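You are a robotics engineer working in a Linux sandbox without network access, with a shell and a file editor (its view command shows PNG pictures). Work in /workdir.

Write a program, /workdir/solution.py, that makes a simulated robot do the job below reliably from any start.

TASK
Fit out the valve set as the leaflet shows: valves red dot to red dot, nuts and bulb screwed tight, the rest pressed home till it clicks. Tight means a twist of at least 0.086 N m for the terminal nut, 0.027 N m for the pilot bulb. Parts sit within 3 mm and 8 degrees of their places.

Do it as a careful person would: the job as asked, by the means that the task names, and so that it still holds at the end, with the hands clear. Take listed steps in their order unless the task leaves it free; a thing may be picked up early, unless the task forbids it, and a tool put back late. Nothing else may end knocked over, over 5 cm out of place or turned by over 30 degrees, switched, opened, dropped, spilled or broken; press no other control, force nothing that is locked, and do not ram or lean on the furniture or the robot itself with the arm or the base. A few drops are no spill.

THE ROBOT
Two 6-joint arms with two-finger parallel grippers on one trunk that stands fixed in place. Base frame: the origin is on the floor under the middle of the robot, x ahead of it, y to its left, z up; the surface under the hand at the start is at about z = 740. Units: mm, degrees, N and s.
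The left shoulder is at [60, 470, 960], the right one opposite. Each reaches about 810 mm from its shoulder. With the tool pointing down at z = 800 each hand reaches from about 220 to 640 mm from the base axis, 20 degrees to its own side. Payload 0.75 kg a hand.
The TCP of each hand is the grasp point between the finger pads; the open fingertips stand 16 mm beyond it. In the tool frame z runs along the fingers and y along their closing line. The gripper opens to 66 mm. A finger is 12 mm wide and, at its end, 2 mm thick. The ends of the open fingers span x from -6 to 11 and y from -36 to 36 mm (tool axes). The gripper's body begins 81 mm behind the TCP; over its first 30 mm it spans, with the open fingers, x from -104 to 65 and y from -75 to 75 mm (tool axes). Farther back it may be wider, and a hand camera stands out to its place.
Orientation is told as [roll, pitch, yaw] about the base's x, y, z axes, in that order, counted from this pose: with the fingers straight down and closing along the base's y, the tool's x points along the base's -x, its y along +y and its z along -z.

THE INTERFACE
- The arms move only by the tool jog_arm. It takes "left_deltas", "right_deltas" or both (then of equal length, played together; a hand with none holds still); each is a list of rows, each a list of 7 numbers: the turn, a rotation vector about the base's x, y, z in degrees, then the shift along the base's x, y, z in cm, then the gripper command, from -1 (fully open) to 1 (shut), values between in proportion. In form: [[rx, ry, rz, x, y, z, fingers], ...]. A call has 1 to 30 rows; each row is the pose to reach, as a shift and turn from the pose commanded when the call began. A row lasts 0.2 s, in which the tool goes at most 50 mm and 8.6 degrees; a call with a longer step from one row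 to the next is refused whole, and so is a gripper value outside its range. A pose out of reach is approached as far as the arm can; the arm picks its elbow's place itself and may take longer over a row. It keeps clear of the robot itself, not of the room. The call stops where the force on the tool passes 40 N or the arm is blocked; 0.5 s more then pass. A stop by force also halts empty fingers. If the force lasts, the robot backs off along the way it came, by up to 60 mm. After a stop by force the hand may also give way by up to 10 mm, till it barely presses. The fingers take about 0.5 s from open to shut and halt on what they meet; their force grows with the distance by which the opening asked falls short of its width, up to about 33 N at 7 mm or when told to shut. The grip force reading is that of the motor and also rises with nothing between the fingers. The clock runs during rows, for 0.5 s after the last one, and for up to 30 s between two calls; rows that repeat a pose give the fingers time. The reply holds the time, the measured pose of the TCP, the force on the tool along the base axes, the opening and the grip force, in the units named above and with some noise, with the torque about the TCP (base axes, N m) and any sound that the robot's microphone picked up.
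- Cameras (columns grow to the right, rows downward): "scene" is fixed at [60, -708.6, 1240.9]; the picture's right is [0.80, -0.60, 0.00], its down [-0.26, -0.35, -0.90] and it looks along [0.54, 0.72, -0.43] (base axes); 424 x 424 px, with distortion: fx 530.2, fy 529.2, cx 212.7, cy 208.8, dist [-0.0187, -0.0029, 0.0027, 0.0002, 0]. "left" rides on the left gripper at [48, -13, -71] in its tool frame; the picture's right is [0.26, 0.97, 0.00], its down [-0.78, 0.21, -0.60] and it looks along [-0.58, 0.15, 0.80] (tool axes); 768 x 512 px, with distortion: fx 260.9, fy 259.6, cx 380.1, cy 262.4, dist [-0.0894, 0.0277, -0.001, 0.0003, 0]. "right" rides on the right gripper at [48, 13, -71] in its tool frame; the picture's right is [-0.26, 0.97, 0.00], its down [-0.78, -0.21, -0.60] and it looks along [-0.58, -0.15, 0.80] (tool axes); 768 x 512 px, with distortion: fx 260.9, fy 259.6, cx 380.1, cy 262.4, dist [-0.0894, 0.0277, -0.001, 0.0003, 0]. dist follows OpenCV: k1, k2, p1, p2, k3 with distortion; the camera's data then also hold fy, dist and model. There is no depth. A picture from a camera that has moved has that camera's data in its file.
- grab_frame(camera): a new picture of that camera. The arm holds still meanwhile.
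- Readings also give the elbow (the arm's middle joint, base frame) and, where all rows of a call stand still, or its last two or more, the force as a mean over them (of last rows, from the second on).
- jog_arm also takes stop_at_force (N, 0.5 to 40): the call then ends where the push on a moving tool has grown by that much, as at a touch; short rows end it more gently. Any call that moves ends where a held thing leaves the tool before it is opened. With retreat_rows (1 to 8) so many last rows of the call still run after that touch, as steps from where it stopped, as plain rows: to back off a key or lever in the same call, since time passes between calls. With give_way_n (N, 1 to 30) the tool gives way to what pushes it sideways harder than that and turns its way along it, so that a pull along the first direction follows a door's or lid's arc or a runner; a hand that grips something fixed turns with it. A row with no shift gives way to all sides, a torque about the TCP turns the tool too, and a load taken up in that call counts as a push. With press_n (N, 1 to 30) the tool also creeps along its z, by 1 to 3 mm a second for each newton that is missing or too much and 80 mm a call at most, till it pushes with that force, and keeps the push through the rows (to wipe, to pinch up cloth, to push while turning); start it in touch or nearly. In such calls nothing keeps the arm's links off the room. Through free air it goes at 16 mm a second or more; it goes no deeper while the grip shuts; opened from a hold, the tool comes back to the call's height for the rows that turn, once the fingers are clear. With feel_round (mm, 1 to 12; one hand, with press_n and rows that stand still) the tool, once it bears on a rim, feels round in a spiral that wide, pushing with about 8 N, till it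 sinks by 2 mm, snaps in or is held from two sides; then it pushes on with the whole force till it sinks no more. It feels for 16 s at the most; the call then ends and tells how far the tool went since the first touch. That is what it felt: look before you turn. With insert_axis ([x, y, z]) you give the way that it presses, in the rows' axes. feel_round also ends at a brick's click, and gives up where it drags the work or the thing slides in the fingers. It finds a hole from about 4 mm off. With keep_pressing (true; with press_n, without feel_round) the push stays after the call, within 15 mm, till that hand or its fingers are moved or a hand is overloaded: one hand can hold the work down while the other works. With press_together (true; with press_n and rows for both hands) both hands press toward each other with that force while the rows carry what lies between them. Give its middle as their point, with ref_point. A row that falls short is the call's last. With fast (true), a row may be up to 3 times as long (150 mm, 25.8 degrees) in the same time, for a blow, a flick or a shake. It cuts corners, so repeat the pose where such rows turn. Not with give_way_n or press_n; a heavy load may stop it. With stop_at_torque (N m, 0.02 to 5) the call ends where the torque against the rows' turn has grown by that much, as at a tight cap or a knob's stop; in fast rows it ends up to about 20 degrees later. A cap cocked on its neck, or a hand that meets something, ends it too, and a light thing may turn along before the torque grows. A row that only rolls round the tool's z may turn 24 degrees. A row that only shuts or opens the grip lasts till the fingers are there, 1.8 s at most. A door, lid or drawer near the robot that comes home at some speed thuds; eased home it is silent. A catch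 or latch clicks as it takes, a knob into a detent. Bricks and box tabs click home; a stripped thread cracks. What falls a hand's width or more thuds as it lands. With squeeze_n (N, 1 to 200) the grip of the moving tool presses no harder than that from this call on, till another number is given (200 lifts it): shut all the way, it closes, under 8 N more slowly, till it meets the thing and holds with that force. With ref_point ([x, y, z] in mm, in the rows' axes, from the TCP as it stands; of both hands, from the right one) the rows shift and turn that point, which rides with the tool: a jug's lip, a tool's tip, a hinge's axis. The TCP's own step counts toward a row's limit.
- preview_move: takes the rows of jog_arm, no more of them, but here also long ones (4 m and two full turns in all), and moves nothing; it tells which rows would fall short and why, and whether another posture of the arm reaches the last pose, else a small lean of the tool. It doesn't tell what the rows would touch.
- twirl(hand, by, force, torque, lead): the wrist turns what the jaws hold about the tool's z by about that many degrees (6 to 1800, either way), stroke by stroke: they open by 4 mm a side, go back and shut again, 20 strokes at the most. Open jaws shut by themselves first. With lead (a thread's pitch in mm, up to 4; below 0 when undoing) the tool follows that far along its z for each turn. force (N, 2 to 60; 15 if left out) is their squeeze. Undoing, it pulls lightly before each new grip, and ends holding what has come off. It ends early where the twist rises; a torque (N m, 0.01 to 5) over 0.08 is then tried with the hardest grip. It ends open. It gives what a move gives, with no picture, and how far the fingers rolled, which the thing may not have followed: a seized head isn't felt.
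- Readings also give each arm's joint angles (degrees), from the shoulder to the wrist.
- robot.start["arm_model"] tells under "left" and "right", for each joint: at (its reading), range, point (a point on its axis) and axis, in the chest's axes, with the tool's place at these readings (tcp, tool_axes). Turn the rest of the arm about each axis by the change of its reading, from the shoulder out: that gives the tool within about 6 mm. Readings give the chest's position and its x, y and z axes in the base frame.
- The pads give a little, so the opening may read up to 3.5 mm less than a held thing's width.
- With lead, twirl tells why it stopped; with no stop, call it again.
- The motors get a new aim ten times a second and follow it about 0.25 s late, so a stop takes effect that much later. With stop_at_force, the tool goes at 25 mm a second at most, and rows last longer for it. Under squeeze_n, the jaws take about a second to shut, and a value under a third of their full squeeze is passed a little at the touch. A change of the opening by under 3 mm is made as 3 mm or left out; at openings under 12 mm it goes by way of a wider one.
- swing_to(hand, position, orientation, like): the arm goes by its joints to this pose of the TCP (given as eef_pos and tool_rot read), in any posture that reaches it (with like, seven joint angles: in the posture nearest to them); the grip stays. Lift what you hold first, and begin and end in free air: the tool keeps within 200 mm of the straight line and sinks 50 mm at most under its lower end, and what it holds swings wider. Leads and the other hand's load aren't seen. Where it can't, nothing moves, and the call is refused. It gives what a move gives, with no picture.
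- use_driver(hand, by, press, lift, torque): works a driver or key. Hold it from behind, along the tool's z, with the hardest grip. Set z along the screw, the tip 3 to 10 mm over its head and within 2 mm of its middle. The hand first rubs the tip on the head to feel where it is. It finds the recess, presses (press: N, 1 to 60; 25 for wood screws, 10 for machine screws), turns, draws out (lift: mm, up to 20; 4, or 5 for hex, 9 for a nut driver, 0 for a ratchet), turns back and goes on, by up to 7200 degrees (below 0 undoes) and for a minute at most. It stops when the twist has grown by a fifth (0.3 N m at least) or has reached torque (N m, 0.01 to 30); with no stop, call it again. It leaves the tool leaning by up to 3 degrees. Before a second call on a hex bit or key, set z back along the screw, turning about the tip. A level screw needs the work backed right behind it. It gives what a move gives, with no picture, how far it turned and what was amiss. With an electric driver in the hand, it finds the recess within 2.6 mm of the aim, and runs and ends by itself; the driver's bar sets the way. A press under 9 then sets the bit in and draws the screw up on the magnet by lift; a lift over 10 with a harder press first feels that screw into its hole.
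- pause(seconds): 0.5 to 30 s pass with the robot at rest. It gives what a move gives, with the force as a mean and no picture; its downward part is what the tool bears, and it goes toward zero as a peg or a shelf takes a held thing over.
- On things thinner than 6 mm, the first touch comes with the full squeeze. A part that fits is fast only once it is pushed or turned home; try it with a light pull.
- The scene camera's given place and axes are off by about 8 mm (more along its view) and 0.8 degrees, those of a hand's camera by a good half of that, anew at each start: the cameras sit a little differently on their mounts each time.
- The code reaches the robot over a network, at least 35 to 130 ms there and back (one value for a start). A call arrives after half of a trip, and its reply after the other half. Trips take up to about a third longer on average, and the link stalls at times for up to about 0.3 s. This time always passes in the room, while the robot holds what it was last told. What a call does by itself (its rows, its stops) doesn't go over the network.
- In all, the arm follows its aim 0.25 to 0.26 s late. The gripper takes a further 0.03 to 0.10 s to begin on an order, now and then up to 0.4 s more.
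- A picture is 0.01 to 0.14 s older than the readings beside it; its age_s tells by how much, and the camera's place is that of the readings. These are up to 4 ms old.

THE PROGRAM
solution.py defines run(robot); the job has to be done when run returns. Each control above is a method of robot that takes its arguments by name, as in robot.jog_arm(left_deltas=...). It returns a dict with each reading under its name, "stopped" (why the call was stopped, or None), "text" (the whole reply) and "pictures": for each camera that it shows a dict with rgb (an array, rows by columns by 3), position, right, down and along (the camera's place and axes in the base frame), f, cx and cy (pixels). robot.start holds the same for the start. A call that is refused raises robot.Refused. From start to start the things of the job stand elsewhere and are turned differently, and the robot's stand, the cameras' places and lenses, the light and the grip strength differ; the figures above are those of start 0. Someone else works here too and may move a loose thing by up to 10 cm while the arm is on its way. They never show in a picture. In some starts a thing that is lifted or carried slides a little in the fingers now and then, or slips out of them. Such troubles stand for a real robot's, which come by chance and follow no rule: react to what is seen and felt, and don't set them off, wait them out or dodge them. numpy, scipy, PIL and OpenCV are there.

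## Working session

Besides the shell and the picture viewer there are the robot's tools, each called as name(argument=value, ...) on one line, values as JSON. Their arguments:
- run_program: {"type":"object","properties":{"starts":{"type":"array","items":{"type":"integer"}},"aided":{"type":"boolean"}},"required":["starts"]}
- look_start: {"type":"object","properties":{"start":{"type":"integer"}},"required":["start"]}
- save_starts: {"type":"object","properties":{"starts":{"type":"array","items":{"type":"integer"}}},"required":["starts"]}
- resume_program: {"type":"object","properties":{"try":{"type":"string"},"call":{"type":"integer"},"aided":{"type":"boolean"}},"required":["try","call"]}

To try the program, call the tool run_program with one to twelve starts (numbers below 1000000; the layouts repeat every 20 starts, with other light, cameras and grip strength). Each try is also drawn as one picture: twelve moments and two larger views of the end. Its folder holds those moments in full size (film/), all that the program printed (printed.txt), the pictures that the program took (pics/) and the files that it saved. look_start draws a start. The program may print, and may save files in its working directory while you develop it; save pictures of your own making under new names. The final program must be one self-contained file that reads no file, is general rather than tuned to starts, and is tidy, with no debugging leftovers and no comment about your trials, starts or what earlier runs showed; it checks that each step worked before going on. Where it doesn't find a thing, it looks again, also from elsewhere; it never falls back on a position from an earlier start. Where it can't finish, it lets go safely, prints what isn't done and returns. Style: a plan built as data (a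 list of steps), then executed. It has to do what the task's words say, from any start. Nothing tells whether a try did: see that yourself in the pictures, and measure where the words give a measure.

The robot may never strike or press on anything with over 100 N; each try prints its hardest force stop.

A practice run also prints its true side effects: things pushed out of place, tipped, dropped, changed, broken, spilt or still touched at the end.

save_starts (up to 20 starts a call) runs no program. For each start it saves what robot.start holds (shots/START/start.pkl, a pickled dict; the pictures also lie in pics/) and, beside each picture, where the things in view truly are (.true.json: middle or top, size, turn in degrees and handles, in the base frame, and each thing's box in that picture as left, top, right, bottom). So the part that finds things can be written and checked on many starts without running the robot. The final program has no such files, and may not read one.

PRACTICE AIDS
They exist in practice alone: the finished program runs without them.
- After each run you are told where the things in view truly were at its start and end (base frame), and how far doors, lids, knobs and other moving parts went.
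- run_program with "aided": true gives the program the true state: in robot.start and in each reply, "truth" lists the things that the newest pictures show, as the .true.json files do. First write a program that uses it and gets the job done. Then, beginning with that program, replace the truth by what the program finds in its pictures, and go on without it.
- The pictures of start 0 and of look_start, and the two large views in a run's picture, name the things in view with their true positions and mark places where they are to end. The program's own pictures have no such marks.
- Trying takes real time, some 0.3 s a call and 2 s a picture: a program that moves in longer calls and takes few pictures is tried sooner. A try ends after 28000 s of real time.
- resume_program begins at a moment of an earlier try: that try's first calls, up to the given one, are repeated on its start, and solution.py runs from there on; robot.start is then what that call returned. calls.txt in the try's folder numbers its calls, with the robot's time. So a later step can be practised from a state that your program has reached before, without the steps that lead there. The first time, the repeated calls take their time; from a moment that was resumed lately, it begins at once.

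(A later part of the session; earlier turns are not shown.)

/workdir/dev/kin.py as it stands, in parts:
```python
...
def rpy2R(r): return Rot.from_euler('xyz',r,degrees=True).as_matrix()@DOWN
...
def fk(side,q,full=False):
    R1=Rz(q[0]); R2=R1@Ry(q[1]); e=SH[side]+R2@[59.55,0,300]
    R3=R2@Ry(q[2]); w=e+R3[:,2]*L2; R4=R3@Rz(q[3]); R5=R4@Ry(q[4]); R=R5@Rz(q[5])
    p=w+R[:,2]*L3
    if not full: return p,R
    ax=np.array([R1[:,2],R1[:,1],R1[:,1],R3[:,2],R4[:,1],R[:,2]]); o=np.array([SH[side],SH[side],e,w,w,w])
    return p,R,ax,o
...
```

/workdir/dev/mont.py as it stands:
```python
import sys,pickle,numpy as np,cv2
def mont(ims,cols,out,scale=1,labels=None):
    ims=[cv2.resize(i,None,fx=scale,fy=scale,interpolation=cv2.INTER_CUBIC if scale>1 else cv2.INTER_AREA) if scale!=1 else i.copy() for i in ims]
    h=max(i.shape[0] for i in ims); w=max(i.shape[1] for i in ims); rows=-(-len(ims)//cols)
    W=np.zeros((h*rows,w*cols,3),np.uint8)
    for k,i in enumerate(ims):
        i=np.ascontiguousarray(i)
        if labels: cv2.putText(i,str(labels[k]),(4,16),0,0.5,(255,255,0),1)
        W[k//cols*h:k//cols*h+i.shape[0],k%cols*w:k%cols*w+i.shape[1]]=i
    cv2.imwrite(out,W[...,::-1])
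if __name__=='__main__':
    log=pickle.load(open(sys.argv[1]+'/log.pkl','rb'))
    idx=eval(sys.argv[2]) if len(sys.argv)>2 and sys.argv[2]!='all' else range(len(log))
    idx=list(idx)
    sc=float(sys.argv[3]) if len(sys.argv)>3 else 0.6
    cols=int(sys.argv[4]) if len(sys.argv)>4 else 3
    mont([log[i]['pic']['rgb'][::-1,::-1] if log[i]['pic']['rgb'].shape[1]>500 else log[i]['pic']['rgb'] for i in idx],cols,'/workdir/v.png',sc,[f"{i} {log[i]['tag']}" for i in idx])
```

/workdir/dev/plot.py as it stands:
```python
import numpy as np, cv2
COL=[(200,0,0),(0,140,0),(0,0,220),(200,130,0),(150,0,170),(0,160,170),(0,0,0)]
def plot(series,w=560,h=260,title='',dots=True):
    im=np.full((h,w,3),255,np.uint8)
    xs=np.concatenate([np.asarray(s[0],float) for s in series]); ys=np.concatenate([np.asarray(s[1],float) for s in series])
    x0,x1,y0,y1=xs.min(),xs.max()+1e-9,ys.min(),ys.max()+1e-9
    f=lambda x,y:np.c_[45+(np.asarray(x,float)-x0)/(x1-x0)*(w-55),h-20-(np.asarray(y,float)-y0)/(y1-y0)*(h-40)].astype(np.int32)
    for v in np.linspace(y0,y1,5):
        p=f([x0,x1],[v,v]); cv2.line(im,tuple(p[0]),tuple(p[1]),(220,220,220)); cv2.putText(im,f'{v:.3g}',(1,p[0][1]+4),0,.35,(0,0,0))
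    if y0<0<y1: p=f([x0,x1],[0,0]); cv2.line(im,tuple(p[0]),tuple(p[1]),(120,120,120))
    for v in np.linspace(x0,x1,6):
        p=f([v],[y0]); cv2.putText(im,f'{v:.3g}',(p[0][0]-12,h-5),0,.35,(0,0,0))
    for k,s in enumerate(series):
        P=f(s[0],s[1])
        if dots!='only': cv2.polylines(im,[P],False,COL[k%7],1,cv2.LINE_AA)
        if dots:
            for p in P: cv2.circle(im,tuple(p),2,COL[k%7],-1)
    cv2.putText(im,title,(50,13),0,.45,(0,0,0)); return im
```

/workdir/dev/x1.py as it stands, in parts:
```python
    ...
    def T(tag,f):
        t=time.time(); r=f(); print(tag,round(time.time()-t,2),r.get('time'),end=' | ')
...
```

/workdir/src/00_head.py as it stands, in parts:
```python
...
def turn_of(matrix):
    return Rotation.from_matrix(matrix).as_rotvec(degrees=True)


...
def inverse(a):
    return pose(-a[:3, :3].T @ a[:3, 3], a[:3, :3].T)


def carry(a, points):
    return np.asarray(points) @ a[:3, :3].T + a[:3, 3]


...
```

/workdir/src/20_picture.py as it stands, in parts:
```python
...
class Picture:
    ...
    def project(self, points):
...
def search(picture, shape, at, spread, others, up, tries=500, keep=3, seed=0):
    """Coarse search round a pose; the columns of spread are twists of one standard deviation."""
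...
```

```bash
cd /workdir/dev; cat > t12.py <<'E'
from lib import *
import kin
from plot import plot
D=pickle.load(open('runs/006_start14/D.pkl','rb'))
E=np.array([d['qc']-d['q'] for d in D]); TAU=[]
for d in D:
    p,R,ax,o=kin.fk('right',d['q'],True); J=np.r_[np.cross(ax,p-o).T/1000,ax.T]; TAU.append(J.T@np.r_[d['F'],d['T']])
TAU=np.array(TAU); ims=[]
for j in range(6):
    for h in (slice(0,151),slice(151,None)):
        a=np.polyfit(E[h,j],TAU[h,j],1); print(j,a,'Nm/rad',a[0]/RAD,'zero at',-a[1]/a[0],'res',np.std(TAU[h,j]-np.polyval(a,E[h,j])))
    ims+=[plot([(E[:151,j],TAU[:151,j]),(E[151:,j],TAU[151:,j])],title=f'J{j+1} tau vs cmd-q',dots='only',w=450,h=230),plot([(np.arange(len(E)),E[:,j])],w=900,h=230,title='cmd-q',dots=False)]
cv2.imwrite('v.png',np.vstack([np.hstack(ims[2*j:2*j+2]) for j in range(6)])[...,::-1])
print(np.diff([d['t'] for d in D])[:12])
E
python3 t12.py
```

```text
0 [-0.59 -0.01] Nm/rad -34.0096742836084 zero at -0.020776481407436913 res 0.2365979590119748
0 [-0.44 -0.01] Nm/rad -25.16826627578776 zero at -0.013102520707199073 res 0.3613647431529212
1 [-0.69 -0.65] Nm/rad -39.32202387018346 zero at -0.9507509879476017 res 0.35681125911234857
1 [-0.58 -0.61] Nm/rad -33.29900552975168 zero at -1.0546300816624279 res 0.6517626647119787
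2 [-2.36 -1.09] Nm/rad -135.41229595138378 zero at -0.4615585166421457 res 0.6384180404265155
2 [0.38 0.53] Nm/rad 21.77212801387844 zero at -1.3822312831597199 res 1.066345411576753
3 [-0.11 -0.01] Nm/rad -6.399692015724826 zero at -0.08974976406863934 res 0.10949480002360257
3 [-0.14 -0.01] Nm/rad -8.272858824321746 zero at -0.06093860745650312 res 0.0905383094875392
4 [-1.2   0.03] Nm/rad -68.56824419193178 zero at 0.028653425125224653 res 0.3775198434814888
4 [-1.65  0.05] Nm/rad -94.57889575484484 zero at 0.03008001800895478 res 0.6239894353573383
5 [-0.1  -0.01] Nm/rad -5.644885701667426 zero at -0.056425151175787294 res 0.03790437421575786
5 [-0.11 -0.01] Nm/rad -6.462366649287472 zero at -0.1253847845461094 res 0.04011120252699755
[2.6 2.5 2.6 0.9 1.  0.9 1.  1.  0.9 1.  1.  0.9]
```

View /workdir/v.png

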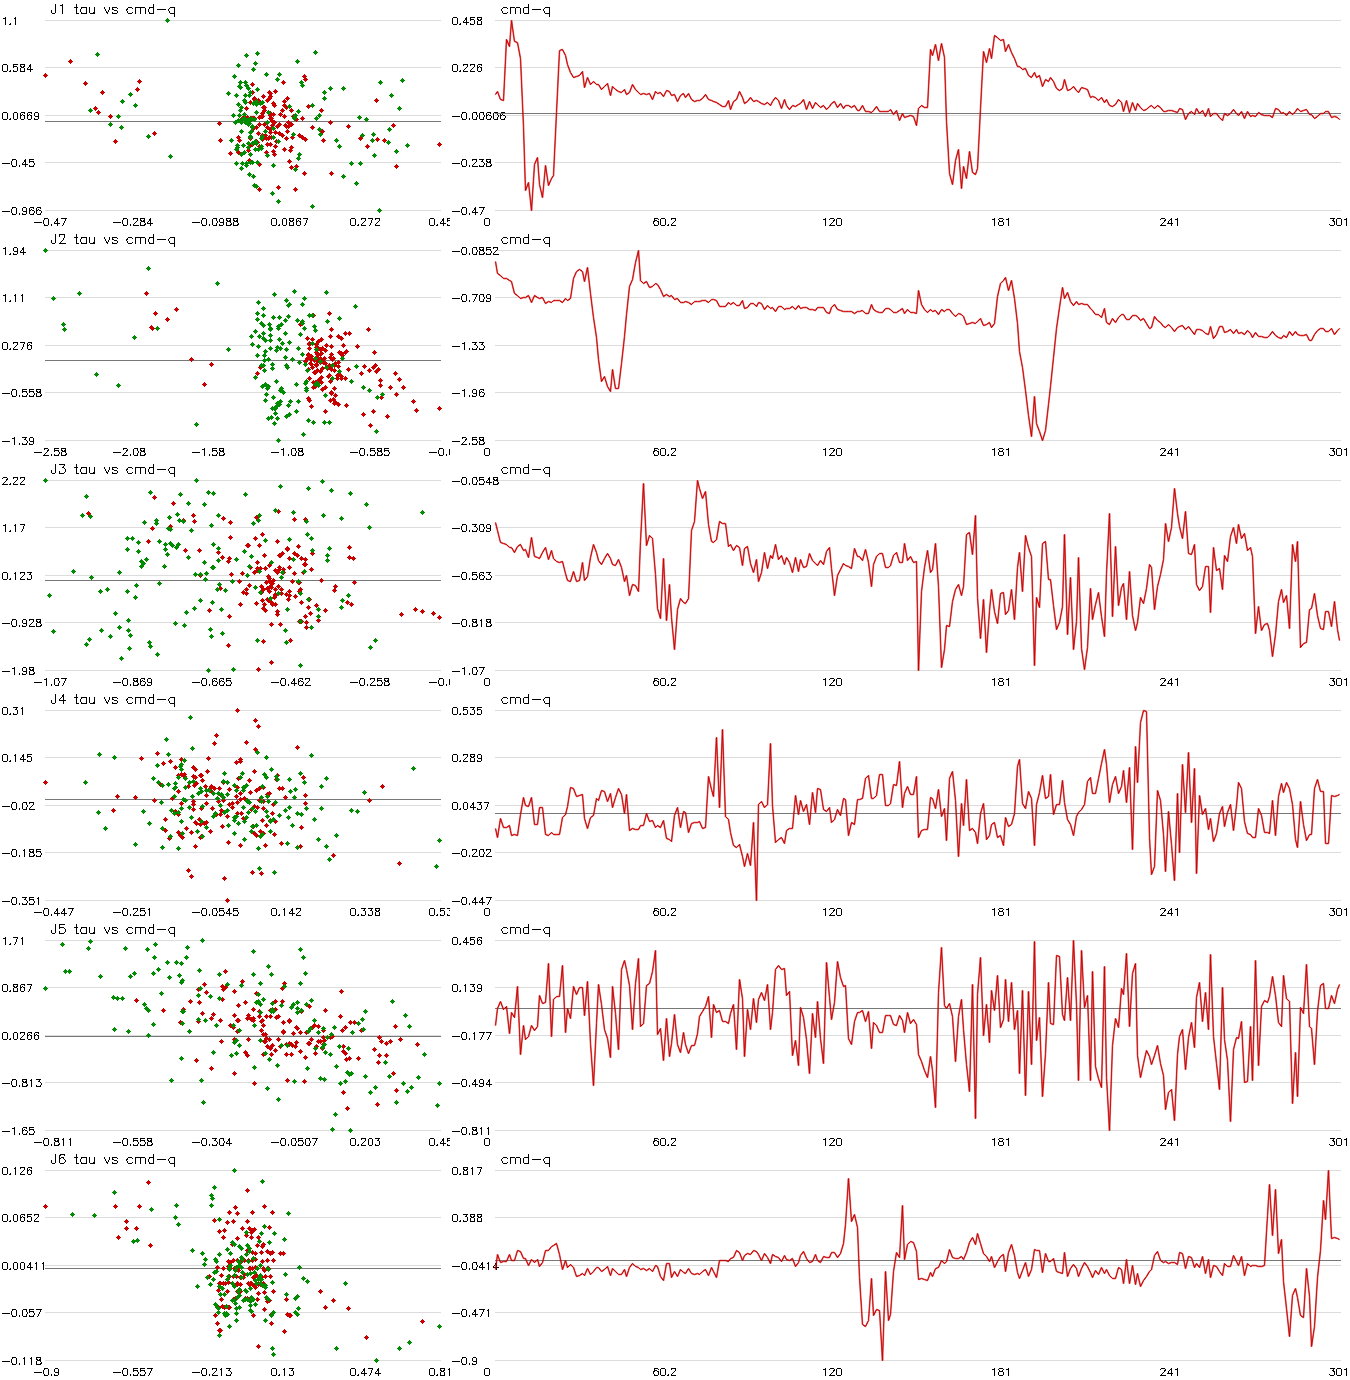

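```bash
cd /workdir/dev; cat > t12.py <<'E'
from lib import *
import kin,re
D=pickle.load(open('runs/006_start14/D.pkl','rb'))
for d in D[151:156]+D[158:170]+D[276:290]+D[-4:]:
    g=lambda k:np.array(eval(re.search(k+r': (.*)',d['text']).group(1)))
    p,R=kin.fk('right',d['qc']); qj=g('right_joint angles')[[0,1,3,4,5,6]]
    print(d['tag'],'dp',g('right_eef_pos')-p,'dr',turn_of(kin.rpy2R(g('right_tool_rot'))@R.T),'dq',qj-d['qc'],d['F'],d['T'])
E
python3 t12.py
```

```text
swing dp [ -4.95  -4.12 -15.11] dr [-1.13  1.66 -0.2 ] dq [-0.1  0.7  1.   0.2  0.4  0.1] [-6.8, -7.0, 0.3] [0.06, 0.08, -0.05]
pause dp [ -3.85  -3.52 -14.41] dr [-1.03  1.49 -0.2 ] dq [-0.1  0.8  0.6  0.2  0.4  0.1] [-6.9, -6.0, 0.6] [0.04, 0.06, -0.08]
pause dp [ -3.75  -3.32 -14.41] dr [-1.03  1.49 -0.2 ] dq [0.  0.8 0.5 0.2 0.4 0.1] [-5.9, -5.4, 1.1] [0.04, 0.03, -0.08]
pause dp [ -3.65  -3.22 -14.41] dr [-1.03  1.49 -0.2 ] dq [0.  0.9 0.5 0.1 0.4 0. ] [-5.1, -3.5, -0.1] [0.05, 0.06, -0.05]
j0 dp [ -1.17  -6.13 -14.51] dr [-1.14  1.31 -0.4 ] dq [-0.3  0.9  0.5  0.   0.4  0. ] [-0.5, -2.3, 1.0] [0.0, 0.08, 0.0]
j0 dp [ -0.75  -5.16 -15.01] dr [-1.02  1.03 -0.3 ] dq [-0.3  0.9  0.7 -0.1 -0.1  0. ] [0.0, -1.4, 0.6] [-0.02, -0.11, 0.03]
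j0 dp [ -0.91  -6.11 -16.81] dr [-0.99  1.16 -0.35] dq [-0.3  0.9  1.  -0.1 -0.3  0. ] [1.4, 1.7, -0.4] [-0.05, -0.01, 0.04]
j0 dp [ -1.96  -6.16 -17.01] dr [-1.23  1.37 -0.3 ] dq [-0.3  0.9  0.9  0.   0.1  0. ] [-6.1, -5.8, 0.2] [0.04, -0.06, 0.04]
j0 dp [ -4.31  -2.71 -15.91] dr [-1.02  1.37  0.  ] dq [0.  0.9 0.7 0.1 0.2 0. ] [-2.6, -1.6, -0.2] [-0.06, 0.01, -0.05]
j0 dp [ -5.65  -1.06 -15.91] dr [-1.28  1.11  0.41] dq [ 0.3  1.   0.7 -0.2  0.2  0. ] [-0.4, -0.6, 0.8] [-0.03, 0.02, 0.06]
j0 dp [ -5.87  -0.49 -15.71] dr [-1.27  1.12  0.41] dq [ 0.4  1.   0.6 -0.2  0.2  0. ] [-3.5, -1.6, 0.9] [-0.01, -0.02, -0.01]
j0 dp [ -5.77  -1.72 -16.21] dr [-1.33  1.43  0.26] dq [ 0.2  1.   0.6 -0.1  0.4  0. ] [-6.0, -5.5, -0.1] [-0.02, -0.07, -0.01]
j0 dp [ -5.07  -0.83 -15.11] dr [-0.87  1.35  0.15] dq [ 0.2  1.   0.5  0.3  0.2 -0.1] [0.7, -0.2, 1.6] [-0.09, 0.01, 0.02]
j0 dp [ -5.95   0.38 -15.41] dr [-1.05  1.13  0.4 ] dq [ 0.3  1.   0.5  0.   0.1 -0.1] [0.7, 0.8, 0.6] [0.0, 0.04, 0.01]
j0 dp [ -5.71  -0.61 -15.71] dr [-1.06  1.36  0.25] dq [ 0.2  1.   0.5  0.1  0.3 -0.1] [-5.1, -3.9, 0.1] [0.01, -0.03, -0.02]
j0 dp [ -5.56  -0.38 -15.41] dr [-1.29  1.24  0.41] dq [ 0.3  1.   0.5 -0.1  0.3 -0.2] [-2.3, -2.0, 0.6] [0.04, -0.02, 0.01]
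j0 dp [ -5.4   -1.34 -15.51] dr [-1.22  1.5   0.31] dq [ 0.2  1.   0.3  0.1  0.7 -0.2] [-8.4, -4.6, 0.4] [0.04, -0.05, -0.08]
j5 dp [ -4.55  -3.32 -20.01] dr [-1.46  1.38  0.59] dq [ 0.   1.2  0.9  0.2 -0.1 -0.8] [0.9, 0.6, -0.1] [-0.06, -0.07, 0.06]
j5 dp [ -4.35  -3.62 -20.01] dr [-1.38  1.38  0.22] dq [ 0.    1.2   0.9  -0.   -0.1  -0.35] [0.0, -0.6, -0.2] [0.01, 0.06, 0.04]
j5 dp [ -4.35  -3.62 -20.01] dr [-1.44  1.41  0.51] dq [ 0.   1.2  0.9 -0.  -0.1 -0.6] [4.0, 2.6, -0.1] [-0.09, 0.0, 0.08]
j5 dp [ -3.95  -3.92 -19.51] dr [-1.4   1.49  0.05] dq [ 0.    1.2   0.7  -0.1   0.1  -0.15] [-5.2, -5.6, 0.0] [0.08, -0.06, 0.04]
j5 dp [ -3.85  -3.82 -19.31] dr [-1.48  1.39  0.19] dq [ 0.   1.2  0.7 -0.1  0.1 -0.3] [-3.7, -4.1, 0.2] [-0.01, -0.03, 0.05]
j5 dp [ -3.25  -3.22 -18.71] dr [-1.1   1.3  -0.16] dq [ 0.    1.2   0.8  -0.1  -0.2   0.15] [3.6, 2.9, 0.0] [-0.06, 0.09, 0.02]
j5 dp [ -3.55  -3.42 -19.01] dr [-1.14  1.45 -0.34] dq [ 0.   1.2  0.7 -0.1 -0.1  0.4] [0.0, -0.9, -0.1] [0.08, 0.01, -0.05]
j5 dp [ -3.95  -3.92 -19.31] dr [-1.1   1.63 -0.58] dq [ 0.    1.2   0.7  -0.2   0.1   0.65] [-2.9, -2.4, -0.2] [0.08, 0.01, -0.04]
j5 dp [ -4.45  -3.82 -17.91] dr [-1.35  1.78 -0.27] dq [ 0.   1.2  0.3 -0.   0.7  0.2] [-4.9, -4.5, 0.5] [0.05, -0.05, -0.06]
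j5 dp [ -4.05  -3.12 -17.41] dr [-1.05  1.65 -0.26] dq [0.   1.2  0.3  0.1  0.4  0.25] [-0.6, -0.8, -0.2] [-0.07, 0.07, -0.03]
j5 dp [ -4.45  -3.52 -17.71] dr [-1.14  1.88 -0.35] dq [0.  1.2 0.3 0.1 0.7 0.4] [-3.1, -2.3, 0.0] [0.01, 0.03, -0.06]
j5 dp [ -4.55  -4.22 -20.61] dr [-1.24  1.76 -0.44] dq [ 0.    1.2   0.9  -0.1   0.1   0.45] [-4.1, -3.6, -0.5] [0.05, -0.06, -0.04]
j5 dp [ -4.75  -4.02 -20.51] dr [-1.16  1.85 -0.48] dq [ 0.   1.2  0.9 -0.   0.1  0.5] [1.1, 0.8, 0.0] [-0.07, 0.05, -0.05]
j5 dp [ -4.05  -3.22 -19.81] dr [-1.04  1.51 -0.12] dq [ 0.    1.2   0.9   0.1  -0.2   0.05] [3.1, 3.2, 0.4] [-0.02, 0.12, -0.11]
j5 dp [ -4.05  -3.42 -18.71] dr [-1.35  1.31  0.21] dq [ 0.   1.2  0.6 -0.   0.1 -0.3] [1.3, 0.4, 0.5] [-0.1, 0.07, 0.05]
pause dp [ -3.85  -3.32 -18.81] dr [-1.35  1.31  0.21] dq [ 0.   1.2  0.7 -0.1  0.  -0.2] [3.0, 2.4, -0.3] [-0.04, 0.08, 0.07]
pause dp [ -4.05  -3.42 -19.01] dr [-1.35  1.31  0.21] dq [ 0.   1.2  0.7 -0.1  0.  -0.2] [2.3, 2.4, 0.5] [-0.06, 0.07, 0.04]
pause dp [ -4.15  -3.42 -19.11] dr [-1.35  1.31  0.21] dq [ 0.   1.2  0.8 -0.1 -0.1 -0.2] [1.1, 1.8, -0.5] [-0.06, 0.06, 0.04]
```

```bash
cd /workdir/dev; ls ../runs/005_start14/film; cat > t10.py <<'E'
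from lib import *
ims=[]
for n in (0,3,5,8,11,12):
    st=pickle.load(open(f'shots/{n}/start.pkl','rb')); pic=Picture(st['pictures']['scene']); side='right' if pic.told[1,3]<0 else 'left'
    px=pic.project(carry(inverse(pic.told),np.array(st[side+'_eef_pos'])+[0,0,70])); x,y=np.clip(px-90,0,424-180).astype(int)
    im=cv2.resize((((pic.rgb[y:y+180,x:x+180]/255.)**.5)*255).astype('u1'),None,fx=3,fy=3,interpolation=cv2.INTER_CUBIC)
    c=(pic.project(carry(inverse(pic.told),np.array(st['pictures'][side]['position'])))-[x,y])*3; cv2.circle(im,tuple(c.astype(int)),3,(255,0,0),-1); ims.append(im)
mont(ims,3,'v.png')
E
python3 t10.py
```

```text
00_0s.png
01_11s.png
02_26s.png
03_38s.png
04_50s.png
05_64s.png
06_76s.png
07_90s.png
08_103s.png
09_117s.png
10_132s.png
11_140s.png
```

View /workdir/v.png

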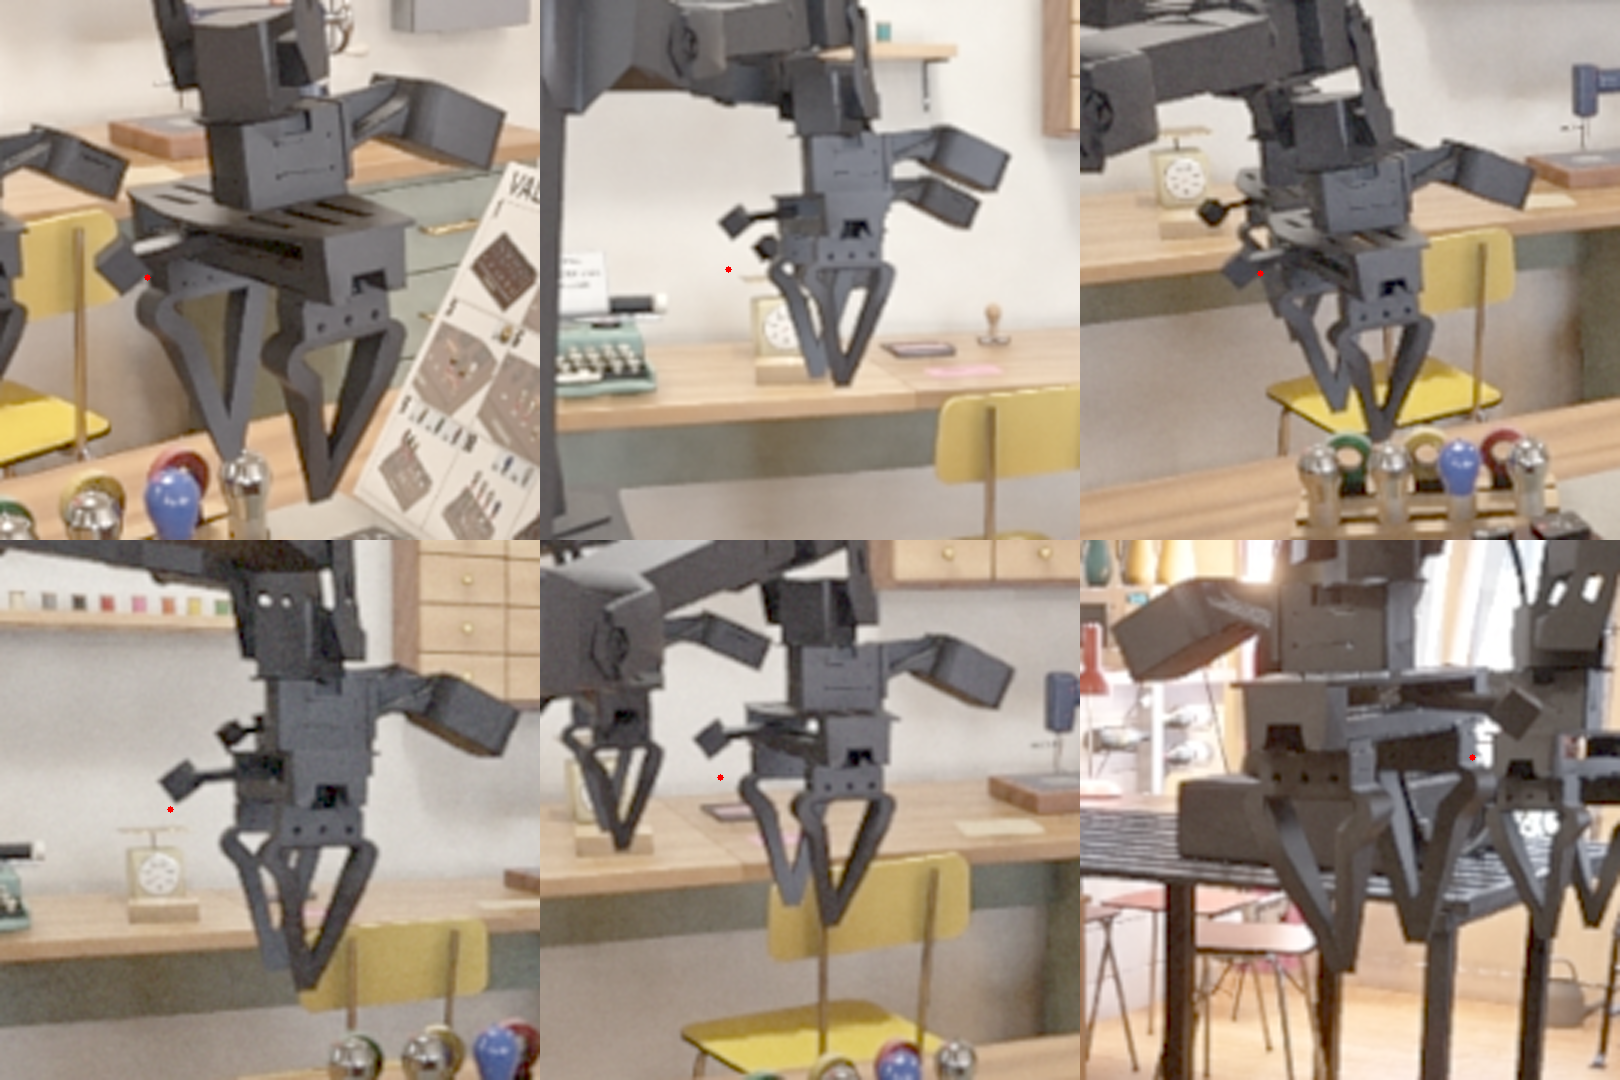

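```bash
cd /workdir; ls; wc -l src/* dev/*.py
```

```text
dev
m1.png
m2.png
pics
runs
shots
solution.py
src
start0
top.log
v.png
v2.png
v_007.png
v_016.png
   98 src/00_head.py
  191 src/10_shape.py
  215 src/20_picture.py
   73 dev/ba.py
   13 dev/geo.py
   34 dev/kin.py
   23 dev/kin0.py
   25 dev/lib.py
  116 dev/models.py
   17 dev/mont.py
   18 dev/plot.py
   17 dev/rect.py
    9 dev/t1.py
    8 dev/t10.py
   17 dev/t11.py
    7 dev/t12.py
    5 dev/t2.py
   27 dev/t3.py
   28 dev/t4.py
   12 dev/t5.py
   11 dev/t6.py
   11 dev/t7.py
   19 dev/t8.py
   25 dev/t9.py
   16 dev/x1.py
   55 dev/x_base.py
 1090 total
```

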